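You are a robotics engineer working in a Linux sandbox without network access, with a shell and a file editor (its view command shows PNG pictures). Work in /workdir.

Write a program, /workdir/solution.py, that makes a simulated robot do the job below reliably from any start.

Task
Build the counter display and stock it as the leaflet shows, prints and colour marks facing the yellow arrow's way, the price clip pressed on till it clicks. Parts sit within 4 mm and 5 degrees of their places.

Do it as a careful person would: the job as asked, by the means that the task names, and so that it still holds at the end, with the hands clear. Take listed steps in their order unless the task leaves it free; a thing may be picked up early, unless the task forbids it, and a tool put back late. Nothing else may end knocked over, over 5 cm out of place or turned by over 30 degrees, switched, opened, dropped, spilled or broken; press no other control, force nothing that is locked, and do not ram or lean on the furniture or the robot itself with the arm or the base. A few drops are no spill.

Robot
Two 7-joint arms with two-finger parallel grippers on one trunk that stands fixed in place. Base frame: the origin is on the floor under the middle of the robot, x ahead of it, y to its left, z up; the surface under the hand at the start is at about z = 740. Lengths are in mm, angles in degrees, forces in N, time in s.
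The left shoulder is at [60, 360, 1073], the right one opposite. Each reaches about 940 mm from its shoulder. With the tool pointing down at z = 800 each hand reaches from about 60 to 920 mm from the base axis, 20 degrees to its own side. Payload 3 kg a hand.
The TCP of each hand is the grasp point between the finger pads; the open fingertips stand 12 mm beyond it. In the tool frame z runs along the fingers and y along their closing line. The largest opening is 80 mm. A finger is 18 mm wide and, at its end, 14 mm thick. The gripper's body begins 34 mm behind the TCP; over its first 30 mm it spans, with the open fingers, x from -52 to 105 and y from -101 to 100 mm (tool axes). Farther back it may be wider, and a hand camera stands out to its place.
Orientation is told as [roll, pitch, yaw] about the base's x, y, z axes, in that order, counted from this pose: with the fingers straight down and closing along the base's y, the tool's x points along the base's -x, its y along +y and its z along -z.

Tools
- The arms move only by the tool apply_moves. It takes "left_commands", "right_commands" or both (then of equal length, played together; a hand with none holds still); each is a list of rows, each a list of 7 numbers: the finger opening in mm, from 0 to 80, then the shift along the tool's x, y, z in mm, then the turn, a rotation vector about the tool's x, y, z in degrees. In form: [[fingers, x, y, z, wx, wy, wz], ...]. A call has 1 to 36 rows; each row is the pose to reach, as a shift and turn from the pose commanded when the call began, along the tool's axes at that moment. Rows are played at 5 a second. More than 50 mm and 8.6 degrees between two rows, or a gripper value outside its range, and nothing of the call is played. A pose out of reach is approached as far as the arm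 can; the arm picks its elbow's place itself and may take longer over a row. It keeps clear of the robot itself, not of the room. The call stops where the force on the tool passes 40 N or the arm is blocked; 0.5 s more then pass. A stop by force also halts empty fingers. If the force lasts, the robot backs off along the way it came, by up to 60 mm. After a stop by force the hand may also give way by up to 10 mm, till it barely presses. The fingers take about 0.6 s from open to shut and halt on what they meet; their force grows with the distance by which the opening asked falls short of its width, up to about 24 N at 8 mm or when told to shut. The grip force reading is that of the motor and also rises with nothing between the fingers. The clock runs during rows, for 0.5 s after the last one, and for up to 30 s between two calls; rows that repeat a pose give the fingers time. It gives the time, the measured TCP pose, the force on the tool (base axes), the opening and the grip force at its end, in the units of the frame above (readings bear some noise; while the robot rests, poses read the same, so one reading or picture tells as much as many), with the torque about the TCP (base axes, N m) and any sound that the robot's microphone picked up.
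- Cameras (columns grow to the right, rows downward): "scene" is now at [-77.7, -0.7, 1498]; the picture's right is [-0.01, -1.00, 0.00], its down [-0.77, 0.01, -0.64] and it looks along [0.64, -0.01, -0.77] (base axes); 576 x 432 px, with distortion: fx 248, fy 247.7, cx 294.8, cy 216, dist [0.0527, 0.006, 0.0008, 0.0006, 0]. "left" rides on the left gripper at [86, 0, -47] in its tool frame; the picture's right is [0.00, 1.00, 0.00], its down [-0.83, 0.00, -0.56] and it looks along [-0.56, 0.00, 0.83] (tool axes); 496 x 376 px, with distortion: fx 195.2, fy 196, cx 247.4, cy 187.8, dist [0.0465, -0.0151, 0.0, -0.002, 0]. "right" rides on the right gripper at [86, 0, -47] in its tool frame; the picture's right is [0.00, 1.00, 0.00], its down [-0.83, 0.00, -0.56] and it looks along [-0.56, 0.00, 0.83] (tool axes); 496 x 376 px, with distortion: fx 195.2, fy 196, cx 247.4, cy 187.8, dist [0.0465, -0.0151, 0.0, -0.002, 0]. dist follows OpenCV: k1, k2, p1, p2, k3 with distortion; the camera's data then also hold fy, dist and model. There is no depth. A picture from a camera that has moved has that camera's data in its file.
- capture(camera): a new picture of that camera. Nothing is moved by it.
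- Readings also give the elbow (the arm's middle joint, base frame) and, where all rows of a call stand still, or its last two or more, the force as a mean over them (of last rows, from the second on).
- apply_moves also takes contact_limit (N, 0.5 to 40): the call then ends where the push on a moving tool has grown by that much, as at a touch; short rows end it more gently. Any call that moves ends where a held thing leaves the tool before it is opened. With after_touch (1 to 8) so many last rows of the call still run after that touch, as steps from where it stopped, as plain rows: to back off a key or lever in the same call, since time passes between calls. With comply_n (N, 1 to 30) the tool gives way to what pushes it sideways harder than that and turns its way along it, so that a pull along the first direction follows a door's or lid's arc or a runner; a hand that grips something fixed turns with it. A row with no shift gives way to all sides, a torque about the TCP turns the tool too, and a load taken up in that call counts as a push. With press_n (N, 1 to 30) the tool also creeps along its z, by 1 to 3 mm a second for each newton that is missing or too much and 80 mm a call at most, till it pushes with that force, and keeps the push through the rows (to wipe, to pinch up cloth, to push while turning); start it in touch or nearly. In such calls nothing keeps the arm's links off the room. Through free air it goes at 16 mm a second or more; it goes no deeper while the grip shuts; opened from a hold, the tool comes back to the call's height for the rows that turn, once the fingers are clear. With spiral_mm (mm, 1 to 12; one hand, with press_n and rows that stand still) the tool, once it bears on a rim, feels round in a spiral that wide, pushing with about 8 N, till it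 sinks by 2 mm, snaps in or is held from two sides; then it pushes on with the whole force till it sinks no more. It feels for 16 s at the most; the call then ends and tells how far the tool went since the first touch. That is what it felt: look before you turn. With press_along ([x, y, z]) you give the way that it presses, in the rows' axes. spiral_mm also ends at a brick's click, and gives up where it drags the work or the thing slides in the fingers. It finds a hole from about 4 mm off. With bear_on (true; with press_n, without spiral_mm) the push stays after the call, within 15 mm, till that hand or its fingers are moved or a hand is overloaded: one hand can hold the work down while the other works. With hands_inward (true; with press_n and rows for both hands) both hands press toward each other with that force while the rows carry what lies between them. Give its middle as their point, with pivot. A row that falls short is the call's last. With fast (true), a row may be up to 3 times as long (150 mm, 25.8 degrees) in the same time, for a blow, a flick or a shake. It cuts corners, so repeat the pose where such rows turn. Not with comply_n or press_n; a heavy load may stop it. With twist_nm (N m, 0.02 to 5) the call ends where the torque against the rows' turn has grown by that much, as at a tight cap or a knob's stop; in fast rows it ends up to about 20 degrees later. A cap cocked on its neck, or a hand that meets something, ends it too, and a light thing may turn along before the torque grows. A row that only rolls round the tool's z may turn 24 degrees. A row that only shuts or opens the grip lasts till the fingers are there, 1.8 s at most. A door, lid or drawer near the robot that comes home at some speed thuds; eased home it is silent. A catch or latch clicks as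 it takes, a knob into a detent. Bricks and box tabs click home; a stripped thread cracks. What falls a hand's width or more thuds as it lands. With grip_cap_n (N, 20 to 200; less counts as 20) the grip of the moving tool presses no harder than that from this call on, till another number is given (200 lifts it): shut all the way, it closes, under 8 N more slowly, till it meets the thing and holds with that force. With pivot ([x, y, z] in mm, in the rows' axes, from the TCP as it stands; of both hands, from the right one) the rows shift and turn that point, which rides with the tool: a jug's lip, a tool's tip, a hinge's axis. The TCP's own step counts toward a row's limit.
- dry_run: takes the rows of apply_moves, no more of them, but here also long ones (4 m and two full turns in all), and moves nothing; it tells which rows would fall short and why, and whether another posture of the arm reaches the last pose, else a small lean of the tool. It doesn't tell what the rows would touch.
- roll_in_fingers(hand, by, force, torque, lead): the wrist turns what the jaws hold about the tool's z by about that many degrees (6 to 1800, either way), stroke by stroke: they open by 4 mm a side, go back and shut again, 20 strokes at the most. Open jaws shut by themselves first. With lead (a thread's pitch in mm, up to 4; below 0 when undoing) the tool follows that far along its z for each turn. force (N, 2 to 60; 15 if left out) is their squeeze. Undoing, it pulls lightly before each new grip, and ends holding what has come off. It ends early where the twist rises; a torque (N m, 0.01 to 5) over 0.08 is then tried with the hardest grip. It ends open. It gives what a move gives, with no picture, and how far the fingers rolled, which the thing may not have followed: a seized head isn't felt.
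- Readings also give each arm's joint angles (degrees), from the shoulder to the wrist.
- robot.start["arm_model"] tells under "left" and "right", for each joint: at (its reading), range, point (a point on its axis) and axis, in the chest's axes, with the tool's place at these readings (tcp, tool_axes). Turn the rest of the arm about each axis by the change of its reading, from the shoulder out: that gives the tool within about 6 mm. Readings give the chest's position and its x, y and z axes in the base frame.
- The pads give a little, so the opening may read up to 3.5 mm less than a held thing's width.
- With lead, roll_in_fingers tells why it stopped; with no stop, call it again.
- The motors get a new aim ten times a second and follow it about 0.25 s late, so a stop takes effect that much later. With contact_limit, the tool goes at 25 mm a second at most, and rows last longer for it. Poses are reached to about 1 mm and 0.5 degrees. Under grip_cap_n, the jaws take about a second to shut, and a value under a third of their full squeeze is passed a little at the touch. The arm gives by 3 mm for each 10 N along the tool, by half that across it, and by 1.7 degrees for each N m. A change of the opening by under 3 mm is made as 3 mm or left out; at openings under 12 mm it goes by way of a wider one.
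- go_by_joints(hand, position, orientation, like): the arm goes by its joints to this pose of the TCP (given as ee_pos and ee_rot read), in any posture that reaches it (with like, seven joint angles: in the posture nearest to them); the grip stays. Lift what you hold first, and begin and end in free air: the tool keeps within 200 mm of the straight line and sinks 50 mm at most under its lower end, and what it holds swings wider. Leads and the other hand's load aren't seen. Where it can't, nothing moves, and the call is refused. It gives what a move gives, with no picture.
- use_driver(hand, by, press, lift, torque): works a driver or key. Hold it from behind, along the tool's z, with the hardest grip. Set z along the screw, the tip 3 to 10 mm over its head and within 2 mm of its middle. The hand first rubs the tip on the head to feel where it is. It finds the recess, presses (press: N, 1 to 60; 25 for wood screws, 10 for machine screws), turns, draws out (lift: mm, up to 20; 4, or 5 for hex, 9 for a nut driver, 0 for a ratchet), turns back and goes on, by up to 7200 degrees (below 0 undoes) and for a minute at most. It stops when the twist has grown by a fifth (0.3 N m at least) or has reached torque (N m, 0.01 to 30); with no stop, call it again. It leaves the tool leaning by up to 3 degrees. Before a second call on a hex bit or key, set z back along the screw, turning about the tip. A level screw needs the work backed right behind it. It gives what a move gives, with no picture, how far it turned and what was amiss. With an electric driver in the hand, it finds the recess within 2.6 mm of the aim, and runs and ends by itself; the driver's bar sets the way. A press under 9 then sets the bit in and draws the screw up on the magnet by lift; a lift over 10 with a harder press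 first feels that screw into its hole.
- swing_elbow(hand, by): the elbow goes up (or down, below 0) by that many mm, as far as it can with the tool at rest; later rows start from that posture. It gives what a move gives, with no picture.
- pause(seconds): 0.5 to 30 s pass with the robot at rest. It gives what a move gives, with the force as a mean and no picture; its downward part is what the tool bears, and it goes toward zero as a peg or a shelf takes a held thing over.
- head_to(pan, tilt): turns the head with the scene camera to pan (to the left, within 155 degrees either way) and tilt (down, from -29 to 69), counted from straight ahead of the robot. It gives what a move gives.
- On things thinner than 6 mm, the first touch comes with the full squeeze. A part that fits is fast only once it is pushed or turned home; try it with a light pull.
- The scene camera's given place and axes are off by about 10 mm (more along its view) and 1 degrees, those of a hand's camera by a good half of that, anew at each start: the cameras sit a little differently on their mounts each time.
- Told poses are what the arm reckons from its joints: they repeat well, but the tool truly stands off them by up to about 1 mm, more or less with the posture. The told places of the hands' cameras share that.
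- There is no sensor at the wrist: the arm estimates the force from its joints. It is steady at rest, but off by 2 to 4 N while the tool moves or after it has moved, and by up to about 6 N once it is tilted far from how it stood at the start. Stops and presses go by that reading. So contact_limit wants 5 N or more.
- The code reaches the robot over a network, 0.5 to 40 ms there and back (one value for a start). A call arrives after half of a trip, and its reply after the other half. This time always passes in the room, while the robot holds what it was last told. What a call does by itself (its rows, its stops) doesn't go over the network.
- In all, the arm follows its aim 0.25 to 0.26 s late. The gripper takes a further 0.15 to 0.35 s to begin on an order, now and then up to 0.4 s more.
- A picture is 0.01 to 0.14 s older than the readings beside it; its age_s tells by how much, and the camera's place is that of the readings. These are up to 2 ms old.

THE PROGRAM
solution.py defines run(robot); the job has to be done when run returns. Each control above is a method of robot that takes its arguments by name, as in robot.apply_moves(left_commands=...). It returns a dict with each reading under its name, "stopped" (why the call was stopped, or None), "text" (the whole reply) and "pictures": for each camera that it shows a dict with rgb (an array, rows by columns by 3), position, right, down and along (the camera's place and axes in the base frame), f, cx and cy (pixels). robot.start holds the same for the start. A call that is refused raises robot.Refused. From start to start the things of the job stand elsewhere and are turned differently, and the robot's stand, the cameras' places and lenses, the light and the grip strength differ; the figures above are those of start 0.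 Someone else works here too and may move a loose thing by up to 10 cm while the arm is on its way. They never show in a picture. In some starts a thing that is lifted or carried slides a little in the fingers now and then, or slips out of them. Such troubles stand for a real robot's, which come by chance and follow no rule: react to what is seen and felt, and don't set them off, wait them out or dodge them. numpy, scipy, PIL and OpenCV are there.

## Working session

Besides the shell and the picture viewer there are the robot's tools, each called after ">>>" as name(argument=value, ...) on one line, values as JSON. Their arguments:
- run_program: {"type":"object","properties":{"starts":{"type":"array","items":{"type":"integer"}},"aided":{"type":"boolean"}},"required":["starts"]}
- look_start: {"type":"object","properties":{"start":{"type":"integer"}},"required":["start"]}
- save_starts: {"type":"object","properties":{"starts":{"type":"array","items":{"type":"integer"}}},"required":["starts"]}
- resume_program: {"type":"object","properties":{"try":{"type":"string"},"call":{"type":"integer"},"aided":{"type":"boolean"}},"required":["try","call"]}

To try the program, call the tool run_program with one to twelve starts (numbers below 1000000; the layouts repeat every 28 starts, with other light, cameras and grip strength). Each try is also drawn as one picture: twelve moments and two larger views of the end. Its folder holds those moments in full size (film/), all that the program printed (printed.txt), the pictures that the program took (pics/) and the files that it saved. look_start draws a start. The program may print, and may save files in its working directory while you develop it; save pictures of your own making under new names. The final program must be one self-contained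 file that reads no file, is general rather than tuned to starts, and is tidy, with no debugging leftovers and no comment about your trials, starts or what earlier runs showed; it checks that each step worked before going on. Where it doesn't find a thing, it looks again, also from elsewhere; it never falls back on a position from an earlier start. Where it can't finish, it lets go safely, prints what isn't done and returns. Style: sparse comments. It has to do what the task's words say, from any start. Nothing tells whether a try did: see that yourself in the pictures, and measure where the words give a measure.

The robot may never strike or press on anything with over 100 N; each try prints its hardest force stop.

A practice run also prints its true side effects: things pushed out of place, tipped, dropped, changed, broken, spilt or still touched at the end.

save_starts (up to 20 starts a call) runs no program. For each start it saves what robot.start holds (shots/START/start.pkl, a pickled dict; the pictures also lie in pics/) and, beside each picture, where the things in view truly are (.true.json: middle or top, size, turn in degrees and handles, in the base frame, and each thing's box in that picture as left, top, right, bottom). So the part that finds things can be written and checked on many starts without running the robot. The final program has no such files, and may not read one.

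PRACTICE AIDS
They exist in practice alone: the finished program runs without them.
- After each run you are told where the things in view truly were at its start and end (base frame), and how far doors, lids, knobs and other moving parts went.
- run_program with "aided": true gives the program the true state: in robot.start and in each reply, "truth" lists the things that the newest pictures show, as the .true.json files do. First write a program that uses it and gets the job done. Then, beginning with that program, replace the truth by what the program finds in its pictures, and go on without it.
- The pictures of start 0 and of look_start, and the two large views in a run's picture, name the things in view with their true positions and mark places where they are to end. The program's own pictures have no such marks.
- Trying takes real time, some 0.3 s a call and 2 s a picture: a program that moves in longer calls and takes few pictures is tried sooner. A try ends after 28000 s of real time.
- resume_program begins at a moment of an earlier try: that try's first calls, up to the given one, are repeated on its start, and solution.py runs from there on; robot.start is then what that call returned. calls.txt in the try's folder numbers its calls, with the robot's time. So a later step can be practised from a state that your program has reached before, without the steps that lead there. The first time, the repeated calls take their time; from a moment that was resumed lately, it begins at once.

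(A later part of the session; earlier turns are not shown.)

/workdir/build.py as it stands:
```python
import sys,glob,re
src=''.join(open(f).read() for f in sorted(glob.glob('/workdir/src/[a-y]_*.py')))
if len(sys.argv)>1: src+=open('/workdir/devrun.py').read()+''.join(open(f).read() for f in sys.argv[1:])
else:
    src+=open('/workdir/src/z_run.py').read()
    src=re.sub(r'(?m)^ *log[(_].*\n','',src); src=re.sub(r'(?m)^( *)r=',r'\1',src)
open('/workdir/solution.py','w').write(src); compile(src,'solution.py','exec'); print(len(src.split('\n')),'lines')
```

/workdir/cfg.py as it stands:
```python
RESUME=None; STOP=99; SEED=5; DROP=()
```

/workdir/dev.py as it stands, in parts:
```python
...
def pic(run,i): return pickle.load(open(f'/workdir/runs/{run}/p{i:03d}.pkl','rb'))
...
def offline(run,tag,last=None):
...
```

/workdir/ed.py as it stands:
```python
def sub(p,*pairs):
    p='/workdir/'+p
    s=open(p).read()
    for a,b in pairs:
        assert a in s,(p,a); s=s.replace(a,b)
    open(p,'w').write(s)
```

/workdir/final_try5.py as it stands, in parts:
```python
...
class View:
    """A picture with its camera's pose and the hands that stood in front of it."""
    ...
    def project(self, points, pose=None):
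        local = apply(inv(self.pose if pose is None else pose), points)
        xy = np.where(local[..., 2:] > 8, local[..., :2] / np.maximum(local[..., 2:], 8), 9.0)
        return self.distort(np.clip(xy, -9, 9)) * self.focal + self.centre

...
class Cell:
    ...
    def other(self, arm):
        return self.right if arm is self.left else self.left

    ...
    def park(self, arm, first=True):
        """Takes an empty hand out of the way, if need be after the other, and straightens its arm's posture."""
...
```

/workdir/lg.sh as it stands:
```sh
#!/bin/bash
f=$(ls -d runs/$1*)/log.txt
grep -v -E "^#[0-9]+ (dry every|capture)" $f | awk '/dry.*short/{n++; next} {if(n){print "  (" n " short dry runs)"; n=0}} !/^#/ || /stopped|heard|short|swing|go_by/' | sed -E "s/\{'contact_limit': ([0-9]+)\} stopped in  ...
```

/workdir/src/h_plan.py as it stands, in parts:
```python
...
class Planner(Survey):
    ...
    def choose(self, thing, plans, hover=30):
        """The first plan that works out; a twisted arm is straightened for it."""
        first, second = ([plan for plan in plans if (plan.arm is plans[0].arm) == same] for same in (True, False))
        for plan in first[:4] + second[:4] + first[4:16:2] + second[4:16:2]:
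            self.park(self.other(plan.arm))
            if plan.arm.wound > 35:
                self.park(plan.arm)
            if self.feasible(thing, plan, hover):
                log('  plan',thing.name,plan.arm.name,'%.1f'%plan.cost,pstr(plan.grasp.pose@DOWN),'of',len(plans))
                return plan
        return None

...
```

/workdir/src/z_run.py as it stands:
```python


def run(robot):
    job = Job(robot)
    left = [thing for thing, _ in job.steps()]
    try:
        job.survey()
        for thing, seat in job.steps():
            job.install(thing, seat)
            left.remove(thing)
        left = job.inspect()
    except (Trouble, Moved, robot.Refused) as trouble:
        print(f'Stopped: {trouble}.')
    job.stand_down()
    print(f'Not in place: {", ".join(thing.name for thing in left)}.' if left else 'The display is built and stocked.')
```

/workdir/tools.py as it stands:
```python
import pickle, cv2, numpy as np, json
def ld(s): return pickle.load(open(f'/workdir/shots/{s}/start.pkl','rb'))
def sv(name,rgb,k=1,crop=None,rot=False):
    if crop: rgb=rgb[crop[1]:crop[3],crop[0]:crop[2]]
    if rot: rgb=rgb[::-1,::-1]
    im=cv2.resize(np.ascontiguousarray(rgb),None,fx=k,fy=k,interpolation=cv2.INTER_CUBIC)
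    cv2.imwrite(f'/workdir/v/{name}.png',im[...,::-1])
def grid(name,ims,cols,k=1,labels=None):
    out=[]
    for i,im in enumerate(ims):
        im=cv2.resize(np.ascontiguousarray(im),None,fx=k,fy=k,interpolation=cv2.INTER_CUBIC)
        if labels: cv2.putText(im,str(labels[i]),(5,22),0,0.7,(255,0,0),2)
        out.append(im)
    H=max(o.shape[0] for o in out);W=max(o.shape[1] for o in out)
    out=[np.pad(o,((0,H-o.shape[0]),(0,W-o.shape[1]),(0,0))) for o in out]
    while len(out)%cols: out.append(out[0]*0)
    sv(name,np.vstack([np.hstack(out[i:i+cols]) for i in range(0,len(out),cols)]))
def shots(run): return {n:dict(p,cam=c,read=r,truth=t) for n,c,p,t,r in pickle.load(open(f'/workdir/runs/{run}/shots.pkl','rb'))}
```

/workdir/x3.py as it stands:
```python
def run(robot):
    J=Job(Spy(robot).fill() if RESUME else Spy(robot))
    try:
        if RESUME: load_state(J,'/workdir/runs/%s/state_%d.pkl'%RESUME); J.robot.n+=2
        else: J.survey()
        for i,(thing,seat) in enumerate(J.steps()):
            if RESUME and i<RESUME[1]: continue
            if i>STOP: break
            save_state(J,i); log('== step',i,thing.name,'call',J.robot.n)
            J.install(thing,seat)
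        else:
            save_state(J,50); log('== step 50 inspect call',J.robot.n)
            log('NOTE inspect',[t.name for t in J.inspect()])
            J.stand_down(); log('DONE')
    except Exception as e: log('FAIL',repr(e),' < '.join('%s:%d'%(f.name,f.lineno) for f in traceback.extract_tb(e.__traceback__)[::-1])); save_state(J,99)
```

```bash
cd /workdir && python - <<'E'
from ed import sub
sub('src/h_plan.py',('''        """The first plan that works out; a twisted arm is straightened for it."""''','''        """The first plan that works out; an arm that is twisted or finds no way sets out from its place of rest."""'''),
("""        for plan in first[:4] + second[:4] + first[4:16:2] + second[4:16:2]:
            self.park(self.other(plan.arm))
            if plan.arm.wound > 35:
""","""        for count, plan in enumerate(first[:4] + second[:4] + first[:4] + first[4:16:2] + second[4:16:2]):
            self.park(self.other(plan.arm))
            if plan.arm.wound > 35 or count >= len(first[:4]):
"""))
E
echo "RESUME=('066_start272',15); STOP=15; SEED=5; DROP=()" > cfg.py; python build.py cfg.py devstate.py x3.py; grep "== step 15" runs/066_start272/log.txt; sed -n 580,586p runs/066_start272/calls.txt | cut -c1-120; sed -n 78,100p src/b_models.py
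```

```text
2864 lines
== step 15 yellow lip balm call 583
580 1007.4 s apply_moves
581 1008.8 s apply_moves
582 1010.1 s apply_moves
583 1010.1 s capture
584 1012.3 s dry_run
585 1012.3 s dry_run
586 1020.0 s apply_moves
                  decal(rectangle(x - mark, x + mark, 0, h), 1, -d, colour)]
    return Shape(parts)


def carton_shape(kind, colour, share=0.404, foot=0.315, strip=4.1, bevel=0.13):
    width, depth, height = SIZES[kind]
    u, v = width * share, depth / 2 - bevel
    return Shape([box(bevel - width / 2, width / 2 - bevel, -v, v, 0, height, colour),
                  decal(rectangle(-u, u, height * foot, height), 1, -v, 'label'),
                  decal(circle(0, height * 0.888 - width * 0.2, width * 0.2, 12), 1, -v, colour, 2),
                  decal(rectangle(-u, u, -v, strip - v), 2, height, 'label')])


def bottle_shape(colour, r=14.0, low=29.8, high=44.4, neck=52.0, cap=8.9, top=77.8):
    rings = [(r, 0, low, colour), (r, low, high, 'label'), (r, high, neck, colour), (cap, neck, top, 'label')]
    return Shape([Prism(circle(0, 0, radius), 2, z0, z1, material) for radius, z0, z1, material in rings],
                 [(-r, r, -r, r, 0, neck), (-cap, cap, -cap, cap, neck, top)])


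def goods_shape(kind, colour):
    return bottle_shape(colour) if kind == 'serum' else carton_shape(kind, colour)
```

>>> resume_program(try="066_start272", call=583)

```text
start 272: the program ran to its end; ended at 1115 s after 66 calls; force stops 0; side effects: none; picture: runs/067_start272/film.png
truly, at the start (base frame, mm): display base middle [423.0, 30.0, 758.0], turned -92.0 degrees; stepped wing middle [419.0, 392.0, 849.0], turned -93.0 degrees; stepped wing middle [416.0, 355.0, 849.0], turned -93.0 degrees; back brace middle [412.0, 286.0, 777.0], turned -3.0 degrees; header card middle [414.0, 321.0, 799.0], turned -3.0 degrees; round topper middle [329.0, 236.0, 785.0], turned -3.0 degrees; lip balm tier middle [462.0, -260.0, 762.0], turned -90.0 degrees; lip balm carton middle [268.0, -260.0, 785.0], turned -90.0 degrees; lip balm carton middle [268.0, -148.0, 785.0], turned -90.0 degrees; lip balm carton middle [235.0, -471.0, 751.0], turned -2.0 degrees; serum tier middle [528.0, -260.0, 762.0], turned -90.0 degrees; serum bottle middle [268.0, -316.0, 788.0], turned -90.0 degrees; serum bottle middle [326.0, -293.0, 788.0], turned -90.0 degrees; serum bottle middle [268.0, -204.0, 788.0], turned -90.0 degrees; cream tier middle [396.0, -260.0, 762.0], turned -90.0 degrees; cream carton middle [328.0, -428.0, 782.0], turned 27.0 degrees
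truly, at the end (base frame, mm): display base middle [427.0, 30.0, 758.0], turned -93.0 degrees; stepped wing middle [435.0, -82.0, 844.0], turned -93.0 degrees; stepped wing middle [445.0, 141.0, 844.0], turned -93.0 degrees; back brace middle [523.0, 26.0, 812.0], turned -93.0 degrees; header card middle [513.0, 316.0, 799.0], turned -3.0 degrees; round topper middle [329.0, 236.0, 785.0], turned -3.0 degrees; lip balm tier middle [371.0, 32.0, 793.0], turned -93.0 degrees; lip balm carton middle [374.0, 98.0, 822.0], turned -93.0 degrees; lip balm carton middle [370.0, 32.0, 822.0], turned -93.0 degrees; lip balm carton middle [367.0, -34.0, 822.0], turned -92.0 degrees; serum tier middle [420.0, 31.0, 829.0], turned -92.0 degrees; serum bottle middle [422.0, 97.0, 861.0], turned 112.0 degrees; serum bottle middle [420.0, 31.0, 861.0], turned 108.0 degrees; serum bottle middle [418.0, -35.0, 861.0], turned -151.0 degrees; cream tier middle [470.0, 28.0, 865.0], turned -93.0 degrees; cream carton middle [474.0, 94.0, 900.0], turned -93.0 degrees
```

```bash
cd /workdir; ./lg.sh 067_start272 150 | grep -v "held still\|cross\|sight\|search\|turns" | head -20; cat > t94.py <<'E'
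from dev import *
import sys
# close views of a serum bottle from several sides
ims=[]
for run in ('066_start265','066_start266','066_start274','066_start275'):
    J=offline(run,50); n=len(glob.glob(f'runs/{run}/p[0-9]*.pkl'))
    for i in (n-2,n-1):
        p=pic(run,i); a=getattr(J,p['cam']); v=View(p,a.name,a.mount,[],J.table)
        c=v.project(J.part['green serum'].middle).astype(int)
        im=p['rgb'][max(0,c[1]-75):c[1]+75,max(0,c[0]-95):c[0]+95][::-1,::-1]
        ims.append(cv2.resize(im,(380,300),interpolation=cv2.INTER_CUBIC))
grid('a',ims,4,1)
E
python t94.py
```

```text
== step 15 yellow lip balm call 585
 (1 short dry runs)
 found yellow lip balm 480 0.74 0.59 (236.8 -434.9 750.9 | 0.0 -90.0 88.1) 
 (1 short dry runs)
 found yellow lip balm 2053 0.59 0.63 (236.3 -434.9 750.9 | -1.5 0.0 90.0) 
 (8 short dry runs)
 plan yellow lip balm right 12.9 (0.0 6.0 32.8 | -90.0 -48.0 0.0) of 8
 recheck yellow lip balm 0.71 [ 0.9 0. 0.1 0. -0.4 -0. ]
 taker sees [-0.1 -0.1 0.2 -0. -0. -0. ] (np.float64(0.706961502057115), 35)
#641 apply l t1108 n13 [361.3, -33.6, 853.8] [177.4, 39.3, 0.1] w 21.1 F [-3.5, -0.3, 3.0] cl8 STOP row 12
 lowered yellow lip balm left 0.8
 sits yellow lip balm [0.4 0. 1. 0.6 0.1 0.1]
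 placed yellow lip balm 0.50/60
 sits yellow lip balm [0.1 0.1 1.2 1.5 0.1 0.3]
```

View /workdir/v/a.png

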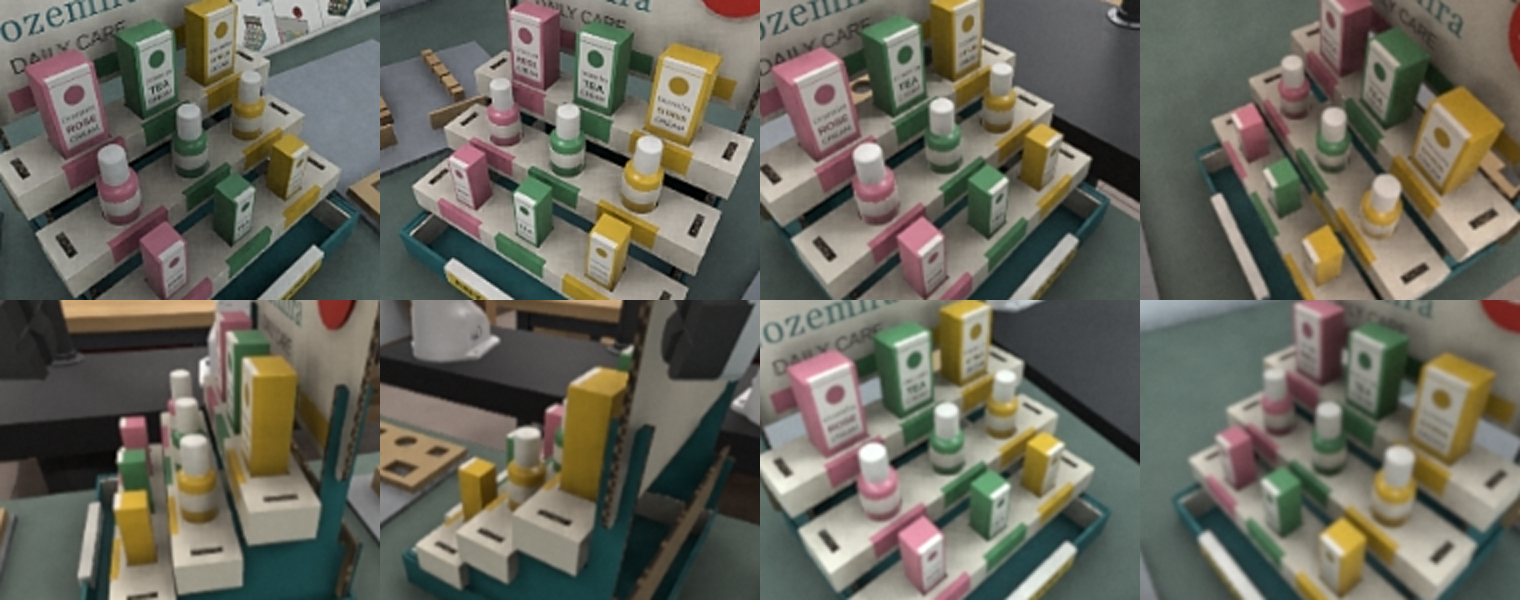

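```bash
cd /workdir && echo "RESUME=None; STOP=99; SEED=5; DROP=()" > cfg.py && python build.py && python lint.py | tail -5 && cp solution.py final_try6.py && rm -rf src_bak9 && cp -r src src_bak9 && grep -n -E "log\(|log_|pickle|open\(|truth|r=fit" solution.py | head; head -40 solution.py; awk 'length>125' solution.py | wc -l
```

```text
2781 lines
attrs never read set()
[]
471:        tint = np.log(seen / table)
598:    ratio = np.log((np.maximum(seen, 0) + 15) / (np.maximum(expected, 0) + 15))
766:    return np.log(np.maximum(colours, 0) + 15).astype(np.float32)
"""Builds the counter display and stocks it as its leaflet shows.

Every part is found by fitting a model of it to the hand cameras' pictures. A part's frame has x to
the right as a customer sees it, y to the back and z up. Lengths are in mm, angles in degrees.
"""
import collections
import copy
import functools
import itertools

import cv2
import numpy as np
from scipy.cluster.vq import kmeans2
from scipy.optimize import least_squares
from scipy.spatial import ConvexHull
from scipy.spatial.transform import Rotation

TABLE = 740.0
PLATE = 9.0
UP = np.array([0.0, 0.0, 1.0])


# ---------------------------------------------------------------- poses

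def frame(x=0.0, y=0.0, z=0.0, yaw=0.0, pitch=0.0, roll=0.0):
    cr, cp, cy = np.cos(np.radians([roll, pitch, yaw]))
    sr, sp, sy = np.sin(np.radians([roll, pitch, yaw]))
    return np.array([[cy * cp, cy * sp * sr - sy * cr, cy * sp * cr + sy * sr, x],
                     [sy * cp, sy * sp * sr + cy * cr, sy * sp * cr - cy * sr, y],
                     [-sp, cp * sr, cp * cr, z],
                     [0.0, 0.0, 0.0, 1.0]])


DOWN = np.diag([-1.0, 1.0, -1.0, 1.0])


def tool(x=0.0, y=0.0, z=0.0, yaw=0.0, pitch=0.0, roll=0.0):
    """A hand pose. Yaw is where its camera faces; with pitch the wrist leans that way."""
    return frame(x, y, z, yaw, pitch, roll) @ DOWN

0
```

>>> run_program(starts=[276,277,278,279,280,281,282,283,284,285,286,287])

```text
start 276: the program ran to its end; ended at 890 s after 485 calls; force stops 0; side effects: none; picture: runs/068_start276/film.png
truly, at the start (base frame, mm): display base middle [405.0, -34.0, 758.0], turned -176.0 degrees; stepped wing middle [421.0, 326.0, 849.0], turned -90.0 degrees; stepped wing middle [421.0, 293.0, 849.0], turned -90.0 degrees; back brace middle [420.0, 222.0, 777.0], turned 0.0 degrees; header card middle [420.0, 257.0, 799.0], turned 0.0 degrees; round topper middle [340.0, 167.0, 785.0], turned 0.0 degrees; lip balm tier middle [512.0, -360.0, 762.0], turned -90.0 degrees; lip balm carton middle [318.0, -360.0, 785.0], turned -90.0 degrees; lip balm carton middle [318.0, -248.0, 785.0], turned -90.0 degrees; lip balm carton middle [298.0, -538.0, 776.0], turned -33.0 degrees; serum tier middle [578.0, -360.0, 762.0], turned -90.0 degrees; serum bottle middle [318.0, -416.0, 788.0], turned -90.0 degrees; serum bottle middle [376.0, -393.0, 788.0], turned -90.0 degrees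; serum bottle middle [318.0, -304.0, 788.0], turned -90.0 degrees; cream tier middle [446.0, -360.0, 762.0], turned -90.0 degrees; cream carton middle [376.0, -459.0, 791.0], turned -90.0 degrees
truly, at the end (base frame, mm): display base middle [402.0, -35.0, 758.0], turned -176.0 degrees; stepped wing middle [291.0, -55.0, 844.0], turned -176.0 degrees; stepped wing middle [513.0, -38.0, 844.0], turned -176.0 degrees; back brace middle [408.0, -129.0, 812.0], turned -176.0 degrees; header card middle [321.0, 258.0, 799.0], turned 0.0 degrees; round topper middle [341.0, 167.0, 785.0], turned 0.0 degrees; lip balm tier middle [397.0, 23.0, 793.0], turned -176.0 degrees; lip balm carton middle [318.0, -360.0, 785.0], turned -90.0 degrees; lip balm carton middle [318.0, -248.0, 785.0], turned -90.0 degrees; lip balm carton middle [298.0, -538.0, 776.0], turned -33.0 degrees; serum tier middle [400.0, -26.0, 829.0], turned -175.0 degrees; serum bottle middle [318.0, -416.0, 788.0], turned -90.0 degrees; serum bottle middle [381.0, -421.0, 775.0], turned -168.0 degrees; serum bottle middle [318.0, -304.0, 788.0], turned -90.0 degrees; cream tier middle [404.0, -75.0, 865.0], turned -175.0 degrees; cream carton middle [469.0, -70.0, 900.0], turned -175.0 degrees
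Looking again, as the yellow cream has left the fingers.
Trying again, as the yellow cream does not pass from hand to hand.
Trying again, as there is no free way for the left hand.
Trying again, as there is no free way for the left hand.
Trying again, as there is no free way for the left hand.
Stopped: there is no free way for the left hand.
Not put back, as there is no free way for the left hand.
Not in place: yellow cream, pink serum, green serum, yellow serum, pink lip balm, green lip balm, yellow lip balm, header, topper.

start 277: the program ran to its end; ended at 1001 s after 623 calls; force stops 0; side effects: none; picture: runs/068_start277/film.png
truly, at the start (base frame, mm): display base middle [481.0, 16.0, 758.0], turned -91.0 degrees; stepped wing middle [449.0, 384.0, 849.0], turned -101.0 degrees; stepped wing middle [443.0, 351.0, 849.0], turned -101.0 degrees; back brace middle [429.0, 282.0, 777.0], turned -11.0 degrees; header card middle [436.0, 317.0, 799.0], turned -11.0 degrees; round topper middle [340.0, 243.0, 785.0], turned -11.0 degrees; lip balm tier middle [499.0, -294.0, 762.0], turned -90.0 degrees; lip balm carton middle [305.0, -294.0, 785.0], turned -90.0 degrees; lip balm carton middle [305.0, -182.0, 785.0], turned -90.0 degrees; lip balm carton middle [302.0, -485.0, 776.0], turned 111.0 degrees; serum tier middle [565.0, -295.0, 762.0], turned -90.0 degrees; serum bottle middle [305.0, -350.0, 788.0], turned -90.0 degrees; serum bottle middle [363.0, -327.0, 788.0], turned -90.0 degrees; serum bottle middle [305.0, -238.0, 788.0], turned -90.0 degrees; cream tier middle [433.0, -294.0, 762.0], turned -90.0 degrees; cream carton middle [393.0, -476.0, 782.0], turned -71.0 degrees
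truly, at the end (base frame, mm): display base middle [482.0, 16.0, 758.0], turned -91.0 degrees; stepped wing middle [492.0, -96.0, 844.0], turned -91.0 degrees; stepped wing middle [496.0, 127.0, 844.0], turned -91.0 degrees; back brace middle [577.0, 14.0, 812.0], turned -91.0 degrees; header card middle [557.0, 14.0, 942.0], turned -91.0 degrees; round topper middle [556.0, -62.0, 990.0], turned -91.0 degrees; lip balm tier middle [426.0, 17.0, 793.0], turned -91.0 degrees; lip balm carton middle [427.0, 83.0, 822.0], turned -91.0 degrees; lip balm carton middle [426.0, 17.0, 822.0], turned -91.0 degrees; lip balm carton middle [424.0, -49.0, 822.0], turned -91.0 degrees; serum tier middle [475.0, 16.0, 829.0], turned -91.0 degrees; serum bottle middle [476.0, 83.0, 861.0], turned 93.0 degrees; serum bottle middle [475.0, 17.0, 861.0], turned 105.0 degrees; serum bottle middle [473.0, -49.0, 861.0], turned -180.0 degrees; cream tier middle [524.0, 16.0, 865.0], turned -91.0 degrees; cream carton middle [524.0, 82.0, 900.0], turned -91.0 degrees
The display is built and stocked.

start 278: the program ran to its end; ended at 1235 s after 750 calls; force stops 0; side effects: none; picture: runs/068_start278/film.png
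truly, at the start (base frame, mm): display base middle [683.0, 111.0, 758.0], turned -93.0 degrees; stepped wing middle [613.0, 472.0, 849.0], turned -94.0 degrees; stepped wing middle [611.0, 437.0, 849.0], turned -94.0 degrees; back brace middle [606.0, 368.0, 777.0], turned -4.0 degrees; header card middle [608.0, 403.0, 799.0], turned -4.0 degrees; round topper middle [522.0, 318.0, 785.0], turned -4.0 degrees; lip balm tier middle [697.0, -203.0, 762.0], turned -91.0 degrees; lip balm carton middle [503.0, -199.0, 785.0], turned -91.0 degrees; lip balm carton middle [495.0, -380.0, 776.0], turned 158.0 degrees; lip balm carton middle [565.0, -403.0, 751.0], turned 1.0 degrees; serum tier middle [763.0, -204.0, 762.0], turned -91.0 degrees; serum bottle middle [502.0, -255.0, 788.0], turned -91.0 degrees; serum bottle middle [560.0, -233.0, 788.0], turned -91.0 degrees; serum bottle middle [504.0, -143.0, 788.0], turned -91.0 degrees; cream tier middle [631.0, -201.0, 762.0], turned -91.0 degrees; cream carton middle [632.0, -379.0, 782.0], turned -74.0 degrees
truly, at the end (base frame, mm): display base middle [686.0, 115.0, 758.0], turned -93.0 degrees; stepped wing middle [692.0, 3.0, 844.0], turned -93.0 degrees; stepped wing middle [703.0, 225.0, 844.0], turned -93.0 degrees; back brace middle [781.0, 109.0, 812.0], turned -93.0 degrees; header card middle [761.0, 111.0, 942.0], turned -93.0 degrees; round topper middle [758.0, 36.0, 990.0], turned -93.0 degrees; lip balm tier middle [629.0, 119.0, 793.0], turned -93.0 degrees; lip balm carton middle [633.0, 185.0, 822.0], turned -93.0 degrees; lip balm carton middle [630.0, 120.0, 822.0], turned -93.0 degrees; lip balm carton middle [626.0, 54.0, 822.0], turned -92.0 degrees; serum tier middle [678.0, 115.0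, 829.0], turned -93.0 degrees; serum bottle middle [681.0, 181.0, 861.0], turned 127.0 degrees; serum bottle middle [678.0, 116.0, 861.0], turned 127.0 degrees; serum bottle middle [675.0, 50.0, 861.0], turned 168.0 degrees; cream tier middle [727.0, 112.0, 865.0], turned -93.0 degrees; cream carton middle [730.0, 178.0, 900.0], turned -93.0 degrees
Looking again, as the green cream has left the fingers.
The display is built and stocked.

start 279: the program ran to its end; ended at 1089 s after 664 calls; force stops 0; side effects: none; picture: runs/068_start279/film.png
truly, at the start (base frame, mm): display base middle [499.0, 39.0, 758.0], turned -5.0 degrees; stepped wing middle [464.0, 390.0, 849.0], turned -90.0 degrees; stepped wing middle [463.0, 356.0, 849.0], turned -90.0 degrees; back brace middle [462.0, 286.0, 777.0], turned 0.0 degrees; header card middle [463.0, 321.0, 799.0], turned 0.0 degrees; round topper middle [382.0, 231.0, 785.0], turned 0.0 degrees; lip balm tier middle [562.0, -260.0, 762.0], turned -90.0 degrees; lip balm carton middle [368.0, -260.0, 785.0], turned -90.0 degrees; lip balm carton middle [368.0, -148.0, 785.0], turned -90.0 degrees; lip balm carton middle [377.0, -470.0, 751.0], turned 10.0 degrees; serum tier middle [628.0, -260.0, 762.0], turned -90.0 degrees; serum bottle middle [368.0, -316.0, 788.0], turned -90.0 degrees; serum bottle middle [426.0, -293.0, 788.0], turned -90.0 degrees; serum bottle middle [424.0, -448.0, 754.0], turned 171.0 degrees; cream tier middle [496.0, -260.0, 762.0], turned -90.0 degrees; cream carton middle [426.0, -359.0, 791.0], turned -90.0 degrees
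truly, at the end (base frame, mm): display base middle [503.0, 40.0, 758.0], turned -5.0 degrees; stepped wing middle [615.0, 42.0, 844.0], turned -5.0 degrees; stepped wing middle [393.0, 63.0, 844.0], turned -5.0 degrees; back brace middle [511.0, 135.0, 812.0], turned -5.0 degrees; header card middle [509.0, 115.0, 942.0], turned -5.0 degrees; round topper middle [584.0, 108.0, 990.0], turned -5.0 degrees; lip balm tier middle [499.0, -16.0, 793.0], turned -6.0 degrees; lip balm carton middle [434.0, -10.0, 822.0], turned -6.0 degrees; lip balm carton middle [499.0, -17.0, 822.0], turned -6.0 degrees; lip balm carton middle [565.0, -24.0, 822.0], turned -6.0 degrees; serum tier middle [503.0, 32.0, 829.0], turned -5.0 degrees; serum bottle middle [438.0, 38.0, 861.0], turned -170.0 degrees; serum bottle middle [503.0, 32.0, 861.0], turned -180.0 degrees; serum bottle middle [569.0, 25.0, 861.0], turned 43.0 degrees; cream tier middle [506.0, 82.0, 865.0], turned -6.0 degrees; cream carton middle [441.0, 89.0, 900.0], turned -7.0 degrees
The display is built and stocked.

start 280: the program ran to its end; ended at 1131 s after 666 calls; force stops 0; side effects: none; picture: runs/068_start280/film.png
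truly, at the start (base frame, mm): display base middle [482.0, 32.0, 758.0], turned -92.0 degrees; stepped wing middle [484.0, 394.0, 849.0], turned -97.0 degrees; stepped wing middle [479.0, 360.0, 849.0], turned -97.0 degrees; back brace middle [470.0, 290.0, 777.0], turned -7.0 degrees; header card middle [475.0, 325.0, 799.0], turned -7.0 degrees; round topper middle [384.0, 246.0, 785.0], turned -7.0 degrees; lip balm tier middle [562.0, -260.0, 762.0], turned -90.0 degrees; lip balm carton middle [368.0, -260.0, 785.0], turned -90.0 degrees; lip balm carton middle [368.0, -148.0, 785.0], turned -90.0 degrees; lip balm carton middle [395.0, -436.0, 776.0], turned 140.0 degrees; serum tier middle [628.0, -260.0, 762.0], turned -90.0 degrees; serum bottle middle [368.0, -316.0, 788.0], turned -90.0 degrees; serum bottle middle [426.0, -293.0, 788.0], turned -90.0 degrees; serum bottle middle [584.0, -431.0, 779.0], turned -147.0 degrees; cream tier middle [496.0, -260.0, 762.0], turned -90.0 degrees; cream carton middle [426.0, -359.0, 791.0], turned -90.0 degrees
truly, at the end (base frame, mm): display base middle [484.0, 33.0, 758.0], turned -92.0 degrees; stepped wing middle [492.0, -79.0, 844.0], turned -92.0 degrees; stepped wing middle [501.0, 144.0, 844.0], turned -92.0 degrees; back brace middle [579.0, 29.0, 812.0], turned -92.0 degrees; header card middle [559.0, 30.0, 942.0], turned -92.0 degrees; round topper middle [557.0, -44.0, 990.0], turned -93.0 degrees; lip balm tier middle [427.0, 36.0, 793.0], turned -93.0 degrees; lip balm carton middle [430.0, 102.0, 822.0], turned -93.0 degrees; lip balm carton middle [428.0, 36.0, 822.0], turned -93.0 degrees; lip balm carton middle [424.0, -29.0, 822.0], turned -93.0 degrees; serum tier middle [477.0,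 34.0, 829.0], turned -92.0 degrees; serum bottle middle [479.0, 99.0, 861.0], turned 122.0 degrees; serum bottle middle [477.0, 34.0, 861.0], turned 87.0 degrees; serum bottle middle [475.0, -32.0, 861.0], turned -50.0 degrees; cream tier middle [526.0, 32.0, 865.0], turned -92.0 degrees; cream carton middle [529.0, 98.0, 900.0], turned -92.0 degrees
The display is built and stocked.

start 281: the program ran to its end; ended at 1352 s after 799 calls; force stops 0; side effects: none; picture: runs/068_start281/film.png
truly, at the start (base frame, mm): display base middle [451.0, -10.0, 758.0], turned -90.0 degrees; stepped wing middle [461.0, 356.0, 849.0], turned -95.0 degrees; stepped wing middle [458.0, 322.0, 849.0], turned -95.0 degrees; back brace middle [452.0, 252.0, 777.0], turned -5.0 degrees; header card middle [455.0, 287.0, 799.0], turned -5.0 degrees; round topper middle [367.0, 204.0, 785.0], turned -5.0 degrees; lip balm tier middle [504.0, -294.0, 762.0], turned -87.0 degrees; lip balm carton middle [310.0, -305.0, 785.0], turned -87.0 degrees; lip balm carton middle [304.0, -193.0, 785.0], turned -87.0 degrees; lip balm carton middle [316.0, -416.0, 785.0], turned -87.0 degrees; serum tier middle [570.0, -291.0, 762.0], turned -87.0 degrees; serum bottle middle [313.0, -360.0, 788.0], turned -87.0 degrees; serum bottle middle [370.0, -334.0, 788.0], turned -87.0 degrees; serum bottle middle [311.0, -486.0, 779.0], turned -48.0 degrees; cream tier middle [438.0, -298.0, 762.0], turned -87.0 degrees; cream carton middle [371.0, -488.0, 782.0], turned -152.0 degrees
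truly, at the end (base frame, mm): display base middle [453.0, -12.0, 758.0], turned -91.0 degrees; stepped wing middle [462.0, -123.0, 844.0], turned -91.0 degrees; stepped wing middle [467.0, 99.0, 844.0], turned -91.0 degrees; back brace middle [548.0, -14.0, 812.0], turned -91.0 degrees; header card middle [528.0, -13.0, 942.0], turned -91.0 degrees; round topper middle [526.0, -88.0, 990.0], turned -91.0 degrees; lip balm tier middle [396.0, -11.0, 793.0], turned -92.0 degrees; lip balm carton middle [397.0, 54.0, 822.0], turned -91.0 degrees; lip balm carton middle [396.0, -12.0, 822.0], turned -91.0 degrees; lip balm carton middle [393.0, -77.0, 822.0], turned -91.0 degrees; serum tier middle [445.0, -12.0, 829.0], turned -91.0 degrees; serum bottle middle [447.0, 53.0, 861.0], turned 104.0 degrees; serum bottle middle [445.0, -12.0, 861.0], turned 89.0 degrees; serum bottle middle [443.0, -78.0, 861.0], turned 177.0 degrees; cream tier middle [493.0, -13.0, 865.0], turned -91.0 degrees; cream carton middle [495.0, 53.0, 900.0], turned -91.0 degrees
Looking again, as the clip has left the fingers.
Looking again, as the clip has left the fingers.
Looking again, as the clip has left the fingers.
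Looking again, as the cream tier has left the fingers.
The display is built and stocked.

start 282: the program ran to its end; ended at 1043 s after 635 calls; force stops 0; side effects: none; picture: runs/068_start282/film.png
truly, at the start (base frame, mm): display base middle [452.0, 150.0, 758.0], turned -91.0 degrees; stepped wing middle [465.0, 507.0, 849.0], turned -101.0 degrees; stepped wing middle [459.0, 474.0, 849.0], turned -101.0 degrees; back brace middle [445.0, 405.0, 777.0], turned -11.0 degrees; header card middle [452.0, 439.0, 799.0], turned -11.0 degrees; round topper middle [356.0, 366.0, 785.0], turned -11.0 degrees; lip balm tier middle [503.0, -145.0, 762.0], turned -89.0 degrees; lip balm carton middle [309.0, -149.0, 785.0], turned -89.0 degrees; lip balm carton middle [307.0, -37.0, 785.0], turned -89.0 degrees; lip balm carton middle [311.0, -261.0, 785.0], turned -89.0 degrees; serum tier middle [569.0, -144.0, 762.0], turned -89.0 degrees; serum bottle middle [310.0, -205.0, 788.0], turned -89.0 degrees; serum bottle middle [368.0, -181.0, 788.0], turned -89.0 degrees; serum bottle middle [308.0, -93.0, 788.0], turned -89.0 degrees; cream tier middle [437.0, -146.0, 762.0], turned -89.0 degrees; cream carton middle [379.0, -337.0, 782.0], turned 161.0 degrees
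truly, at the end (base frame, mm): display base middle [452.0, 149.0, 758.0], turned -92.0 degrees; stepped wing middle [460.0, 37.0, 844.0], turned -92.0 degrees; stepped wing middle [467.0, 260.0, 844.0], turned -92.0 degrees; back brace middle [547.0, 146.0, 812.0], turned -92.0 degrees; header card middle [527.0, 147.0, 942.0], turned -92.0 degrees; round topper middle [524.0, 72.0, 990.0], turned -92.0 degrees; lip balm tier middle [395.0, 151.0, 793.0], turned -92.0 degrees; lip balm carton middle [397.0, 217.0, 822.0], turned -93.0 degrees; lip balm carton middle [394.0, 151.0, 822.0], turned -92.0 degrees; lip balm carton middle [392.0, 84.0, 822.0], turned -93.0 degrees; serum tier middle [443.0, 149.0, 829.0], turned -92.0 degrees; serum bottle middle [445.0, 214.0, 861.0], turned 148.0 degrees; serum bottle middle [444.0, 149.0, 861.0], turned 61.0 degrees; serum bottle middle [442.0, 83.0, 861.0], turned 173.0 degrees; cream tier middle [493.0, 147.0, 865.0], turned -92.0 degrees; cream carton middle [495.0, 213.0, 900.0], turned -92.0 degrees
The display is built and stocked.

start 283: the program ran to its end; ended at 1191 s after 708 calls; force stops 0; side effects: none; picture: runs/068_start283/film.png
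truly, at the start (base frame, mm): display base middle [432.0, 21.0, 758.0], turned -89.0 degrees; stepped wing middle [416.0, 392.0, 849.0], turned -83.0 degrees; stepped wing middle [420.0, 358.0, 849.0], turned -83.0 degrees; back brace middle [427.0, 288.0, 777.0], turned 7.0 degrees; header card middle [423.0, 323.0, 799.0], turned 7.0 degrees; round topper middle [354.0, 224.0, 785.0], turned 7.0 degrees; lip balm tier middle [512.0, -260.0, 762.0], turned -90.0 degrees; lip balm carton middle [318.0, -260.0, 785.0], turned -90.0 degrees; lip balm carton middle [318.0, -148.0, 785.0], turned -90.0 degrees; lip balm carton middle [364.0, -460.0, 751.0], turned 173.0 degrees; serum tier middle [578.0, -260.0, 762.0], turned -90.0 degrees; serum bottle middle [318.0, -316.0, 788.0], turned -90.0 degrees; serum bottle middle [376.0, -293.0, 788.0], turned -90.0 degrees; serum bottle middle [318.0, -204.0, 788.0], turned -90.0 degrees; cream tier middle [446.0, -260.0, 762.0], turned -90.0 degrees; cream carton middle [289.0, -433.0, 782.0], turned 84.0 degrees
truly, at the end (base frame, mm): display base middle [435.0, 22.0, 758.0], turned -90.0 degrees; stepped wing middle [448.0, -89.0, 844.0], turned -90.0 degrees; stepped wing middle [447.0, 134.0, 844.0], turned -90.0 degrees; back brace middle [531.0, 23.0, 812.0], turned -90.0 degrees; header card middle [511.0, 23.0, 942.0], turned -90.0 degrees; round topper middle [511.0, -53.0, 990.0], turned -89.0 degrees; lip balm tier middle [378.0, 22.0, 793.0], turned -90.0 degrees; lip balm carton middle [378.0, 88.0, 822.0], turned -90.0 degrees; lip balm carton middle [378.0, 22.0, 822.0], turned -90.0 degrees; lip balm carton middle [379.0, -45.0, 822.0], turned -90.0 degrees; serum tier middle [428.0, 22.0,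 829.0], turned -90.0 degrees; serum bottle middle [429.0, 87.0, 861.0], turned -145.0 degrees; serum bottle middle [429.0, 22.0, 861.0], turned 102.0 degrees; serum bottle middle [429.0, -45.0, 861.0], turned -165.0 degrees; cream tier middle [477.0, 22.0, 865.0], turned -90.0 degrees; cream carton middle [478.0, 88.0, 900.0], turned -90.0 degrees
Looking again, as the serum tier is not where it was.
The display is built and stocked.

start 284: the program ran to its end; ended at 1065 s after 660 calls; force stops 0; side effects: none; picture: runs/068_start284/film.png
truly, at the start (base frame, mm): display base middle [543.0, 72.0, 758.0], turned -92.0 degrees; stepped wing middle [499.0, 441.0, 849.0], turned -89.0 degrees; stepped wing middle [500.0, 406.0, 849.0], turned -89.0 degrees; back brace middle [500.0, 336.0, 777.0], turned 1.0 degrees; header card middle [500.0, 371.0, 799.0], turned 1.0 degrees; round topper middle [420.0, 280.0, 785.0], turned 1.0 degrees; lip balm tier middle [612.0, -210.0, 762.0], turned -90.0 degrees; lip balm carton middle [418.0, -210.0, 785.0], turned -90.0 degrees; lip balm carton middle [418.0, -98.0, 785.0], turned -90.0 degrees; lip balm carton middle [418.0, -322.0, 785.0], turned -90.0 degrees; serum tier middle [678.0, -210.0, 762.0], turned -90.0 degrees; serum bottle middle [418.0, -266.0, 788.0], turned -90.0 degrees; serum bottle middle [476.0, -243.0, 788.0], turned -90.0 degrees; serum bottle middle [418.0, -154.0, 788.0], turned -90.0 degrees; cream tier middle [546.0, -210.0, 762.0], turned -90.0 degrees; cream carton middle [505.0, -378.0, 782.0], turned -31.0 degrees
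truly, at the end (base frame, mm): display base middle [547.0, 73.0, 758.0], turned -92.0 degrees; stepped wing middle [557.0, -39.0, 844.0], turned -92.0 degrees; stepped wing middle [562.0, 184.0, 844.0], turned -92.0 degrees; back brace middle [643.0, 70.0, 812.0], turned -91.0 degrees; header card middle [623.0, 71.0, 942.0], turned -91.0 degrees; round topper middle [621.0, -4.0, 990.0], turned -91.0 degrees; lip balm tier middle [491.0, 74.0, 793.0], turned -91.0 degrees; lip balm carton middle [492.0, 140.0, 822.0], turned -91.0 degrees; lip balm carton middle [491.0, 74.0, 822.0], turned -91.0 degrees; lip balm carton middle [489.0, 9.0, 822.0], turned -91.0 degrees; serum tier middle [540.0, 73.0, 829.0], turned -91.0 degrees; serum bottle middle [541.0, 139.0, 861.0], turned 96.0 degrees; serum bottle middle [540.0, 74.0, 861.0], turned 109.0 degrees; serum bottle middle [538.0, 7.0, 861.0], turned 1.0 degrees; cream tier middle [589.0, 71.0, 865.0], turned -91.0 degrees; cream carton middle [590.0, 137.0, 900.0], turned -91.0 degrees
The display is built and stocked.

start 285: the program ran to its end; ended at 1087 s after 683 calls; force stops 0; side effects: none; picture: runs/068_start285/film.png
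truly, at the start (base frame, mm): display base middle [672.0, -13.0, 758.0], turned -101.0 degrees; stepped wing middle [665.0, 363.0, 849.0], turned -99.0 degrees; stepped wing middle [660.0, 329.0, 849.0], turned -99.0 degrees; back brace middle [649.0, 260.0, 777.0], turned -9.0 degrees; header card middle [654.0, 295.0, 799.0], turned -9.0 degrees; round topper middle [562.0, 218.0, 785.0], turned -9.0 degrees; lip balm tier middle [712.0, -310.0, 762.0], turned -90.0 degrees; lip balm carton middle [518.0, -310.0, 785.0], turned -90.0 degrees; lip balm carton middle [518.0, -198.0, 785.0], turned -90.0 degrees; lip balm carton middle [559.0, -515.0, 751.0], turned 1.0 degrees; serum tier middle [778.0, -310.0, 762.0], turned -90.0 degrees; serum bottle middle [518.0, -366.0, 788.0], turned -90.0 degrees; serum bottle middle [576.0, -343.0, 788.0], turned -90.0 degrees; serum bottle middle [682.0, -485.0, 779.0], turned -120.0 degrees; cream tier middle [646.0, -310.0, 762.0], turned -90.0 degrees; cream carton middle [484.0, -483.0, 782.0], turned -163.0 degrees
truly, at the end (base frame, mm): display base middle [673.0, -13.0, 758.0], turned -101.0 degrees; stepped wing middle [664.0, -125.0, 844.0], turned -101.0 degrees; stepped wing middle [706.0, 94.0, 844.0], turned -101.0 degrees; back brace middle [766.0, -31.0, 812.0], turned -101.0 degrees; header card middle [747.0, -28.0, 942.0], turned -101.0 degrees; round topper middle [733.0, -101.0, 990.0], turned -101.0 degrees; lip balm tier middle [617.0, -3.0, 793.0], turned -101.0 degrees; lip balm carton middle [629.0, 62.0, 822.0], turned -100.0 degrees; lip balm carton middle [617.0, -3.0, 822.0], turned -101.0 degrees; lip balm carton middle [605.0, -68.0, 822.0], turned -101.0 degrees; serum tier middle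 [664.0, -11.0, 829.0], turned -101.0 degrees; serum bottle middle [677.0, 55.0, 861.0], turned 15.0 degrees; serum bottle middle [664.0, -11.0, 861.0], turned 120.0 degrees; serum bottle middle [651.0, -75.0, 861.0], turned -7.0 degrees; cream tier middle [713.0, -21.0, 865.0], turned -101.0 degrees; cream carton middle [726.0, 44.0, 900.0], turned -101.0 degrees
The display is built and stocked.

start 286: the program ran to its end; ended at 1055 s after 682 calls; force stops 0; side effects: none; picture: runs/068_start286/film.png
truly, at the start (base frame, mm): display base middle [553.0, 61.0, 758.0], turned -8.0 degrees; stepped wing middle [592.0, 404.0, 849.0], turned -89.0 degrees; stepped wing middle [593.0, 368.0, 849.0], turned -89.0 degrees; back brace middle [593.0, 298.0, 777.0], turned 1.0 degrees; header card middle [593.0, 333.0, 799.0], turned 1.0 degrees; round topper middle [514.0, 242.0, 785.0], turned 1.0 degrees; lip balm tier middle [653.0, -242.0, 762.0], turned -86.0 degrees; lip balm carton middle [459.0, -257.0, 785.0], turned -86.0 degrees; lip balm carton middle [451.0, -146.0, 785.0], turned -86.0 degrees; lip balm carton middle [443.0, -427.0, 776.0], turned -131.0 degrees; serum tier middle [735.0, -323.0, 762.0], turned 102.0 degrees; serum bottle middle [464.0, -313.0, 788.0], turned -86.0 degrees; serum bottle middle [520.0, -286.0, 788.0], turned -86.0 degrees; serum bottle middle [455.0, -202.0, 788.0], turned -86.0 degrees; cream tier middle [587.0, -248.0, 762.0], turned -86.0 degrees; cream carton middle [581.0, -461.0, 758.0], turned 77.0 degrees
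truly, at the end (base frame, mm): display base middle [552.0, 61.0, 758.0], turned -8.0 degrees; stepped wing middle [664.0, 59.0, 844.0], turned -8.0 degrees; stepped wing middle [443.0, 88.0, 844.0], turned -7.0 degrees; back brace middle [565.0, 156.0, 812.0], turned -7.0 degrees; header card middle [562.0, 136.0, 942.0], turned -7.0 degrees; round topper middle [637.0, 126.0, 990.0], turned -8.0 degrees; lip balm tier middle [544.0, 7.0, 793.0], turned -7.0 degrees; lip balm carton middle [479.0, 16.0, 822.0], turned -7.0 degrees; lip balm carton middle [545.0, 7.0, 822.0], turned -7.0 degrees; lip balm carton middle [610.0, -1.0, 822.0], turned -7.0 degrees; serum tier middle [551.0, 54.0, 829.0], turned -7.0 degrees; serum bottle middle [487.0, 62.0, 861.0], turned -154.0 degrees; serum bottle middle [551.0, 54.0, 861.0], turned -165.0 degrees; serum bottle middle [618.0, 46.0, 861.0], turned -128.0 degrees; cream tier middle [558.0, 103.0, 865.0], turned -8.0 degrees; cream carton middle [493.0, 112.0, 900.0], turned -7.0 degrees
The display is built and stocked.

start 287: the program ran to its end; ended at 1146 s after 698 calls; force stops 0; side effects: none; picture: runs/068_start287/film.png
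truly, at the start (base frame, mm): display base middle [351.0, 92.0, 758.0], turned -83.0 degrees; stepped wing middle [395.0, 478.0, 849.0], turned -92.0 degrees; stepped wing middle [393.0, 444.0, 849.0], turned -92.0 degrees; back brace middle [391.0, 373.0, 777.0], turned -2.0 degrees; header card middle [392.0, 408.0, 799.0], turned -2.0 degrees; round topper middle [309.0, 321.0, 785.0], turned -2.0 degrees; lip balm tier middle [453.0, -202.0, 762.0], turned -89.0 degrees; lip balm carton middle [259.0, -204.0, 785.0], turned -89.0 degrees; lip balm carton middle [258.0, -92.0, 785.0], turned -89.0 degrees; lip balm carton middle [288.0, -384.0, 776.0], turned -46.0 degrees; serum tier middle [519.0, -202.0, 762.0], turned -89.0 degrees; serum bottle middle [259.0, -260.0, 788.0], turned -89.0 degrees; serum bottle middle [317.0, -237.0, 788.0], turned -89.0 degrees; serum bottle middle [258.0, -148.0, 788.0], turned -89.0 degrees; cream tier middle [387.0, -203.0, 762.0], turned -89.0 degrees; cream carton middle [387.0, -389.0, 782.0], turned -130.0 degrees
truly, at the end (base frame, mm): display base middle [352.0, 95.0, 758.0], turned -84.0 degrees; stepped wing middle [378.0, -15.0, 844.0], turned -84.0 degrees; stepped wing middle [353.0, 207.0, 844.0], turned -84.0 degrees; header card middle [428.0, 103.0, 942.0], turned -84.0 degrees; round topper middle [436.0, 29.0, 990.0], turned -84.0 degrees; lip balm tier middle [298.0, 89.0, 793.0], turned -84.0 degrees; lip balm carton middle [291.0, 155.0, 822.0], turned -84.0 degrees; lip balm carton middle [298.0, 90.0, 822.0], turned -84.0 degrees; lip balm carton middle [306.0, 24.0, 822.0], turned -84.0 degrees; serum tier middle [344.0, 94.0, 829.0], turned -84.0 degrees; serum bottle middle [337.0,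 159.0, 861.0], turned -125.0 degrees; serum bottle middle [344.0, 94.0, 861.0], turned 91.0 degrees; serum bottle middle [351.0, 28.0, 861.0], turned 179.0 degrees; cream tier middle [394.0, 99.0, 865.0], turned -83.0 degrees; cream carton middle [386.0, 164.0, 900.0], turned -84.0 degrees; cream carton middle [394.0, 99.0, 900.0], turned -83.0 degrees
The display is built and stocked.
```

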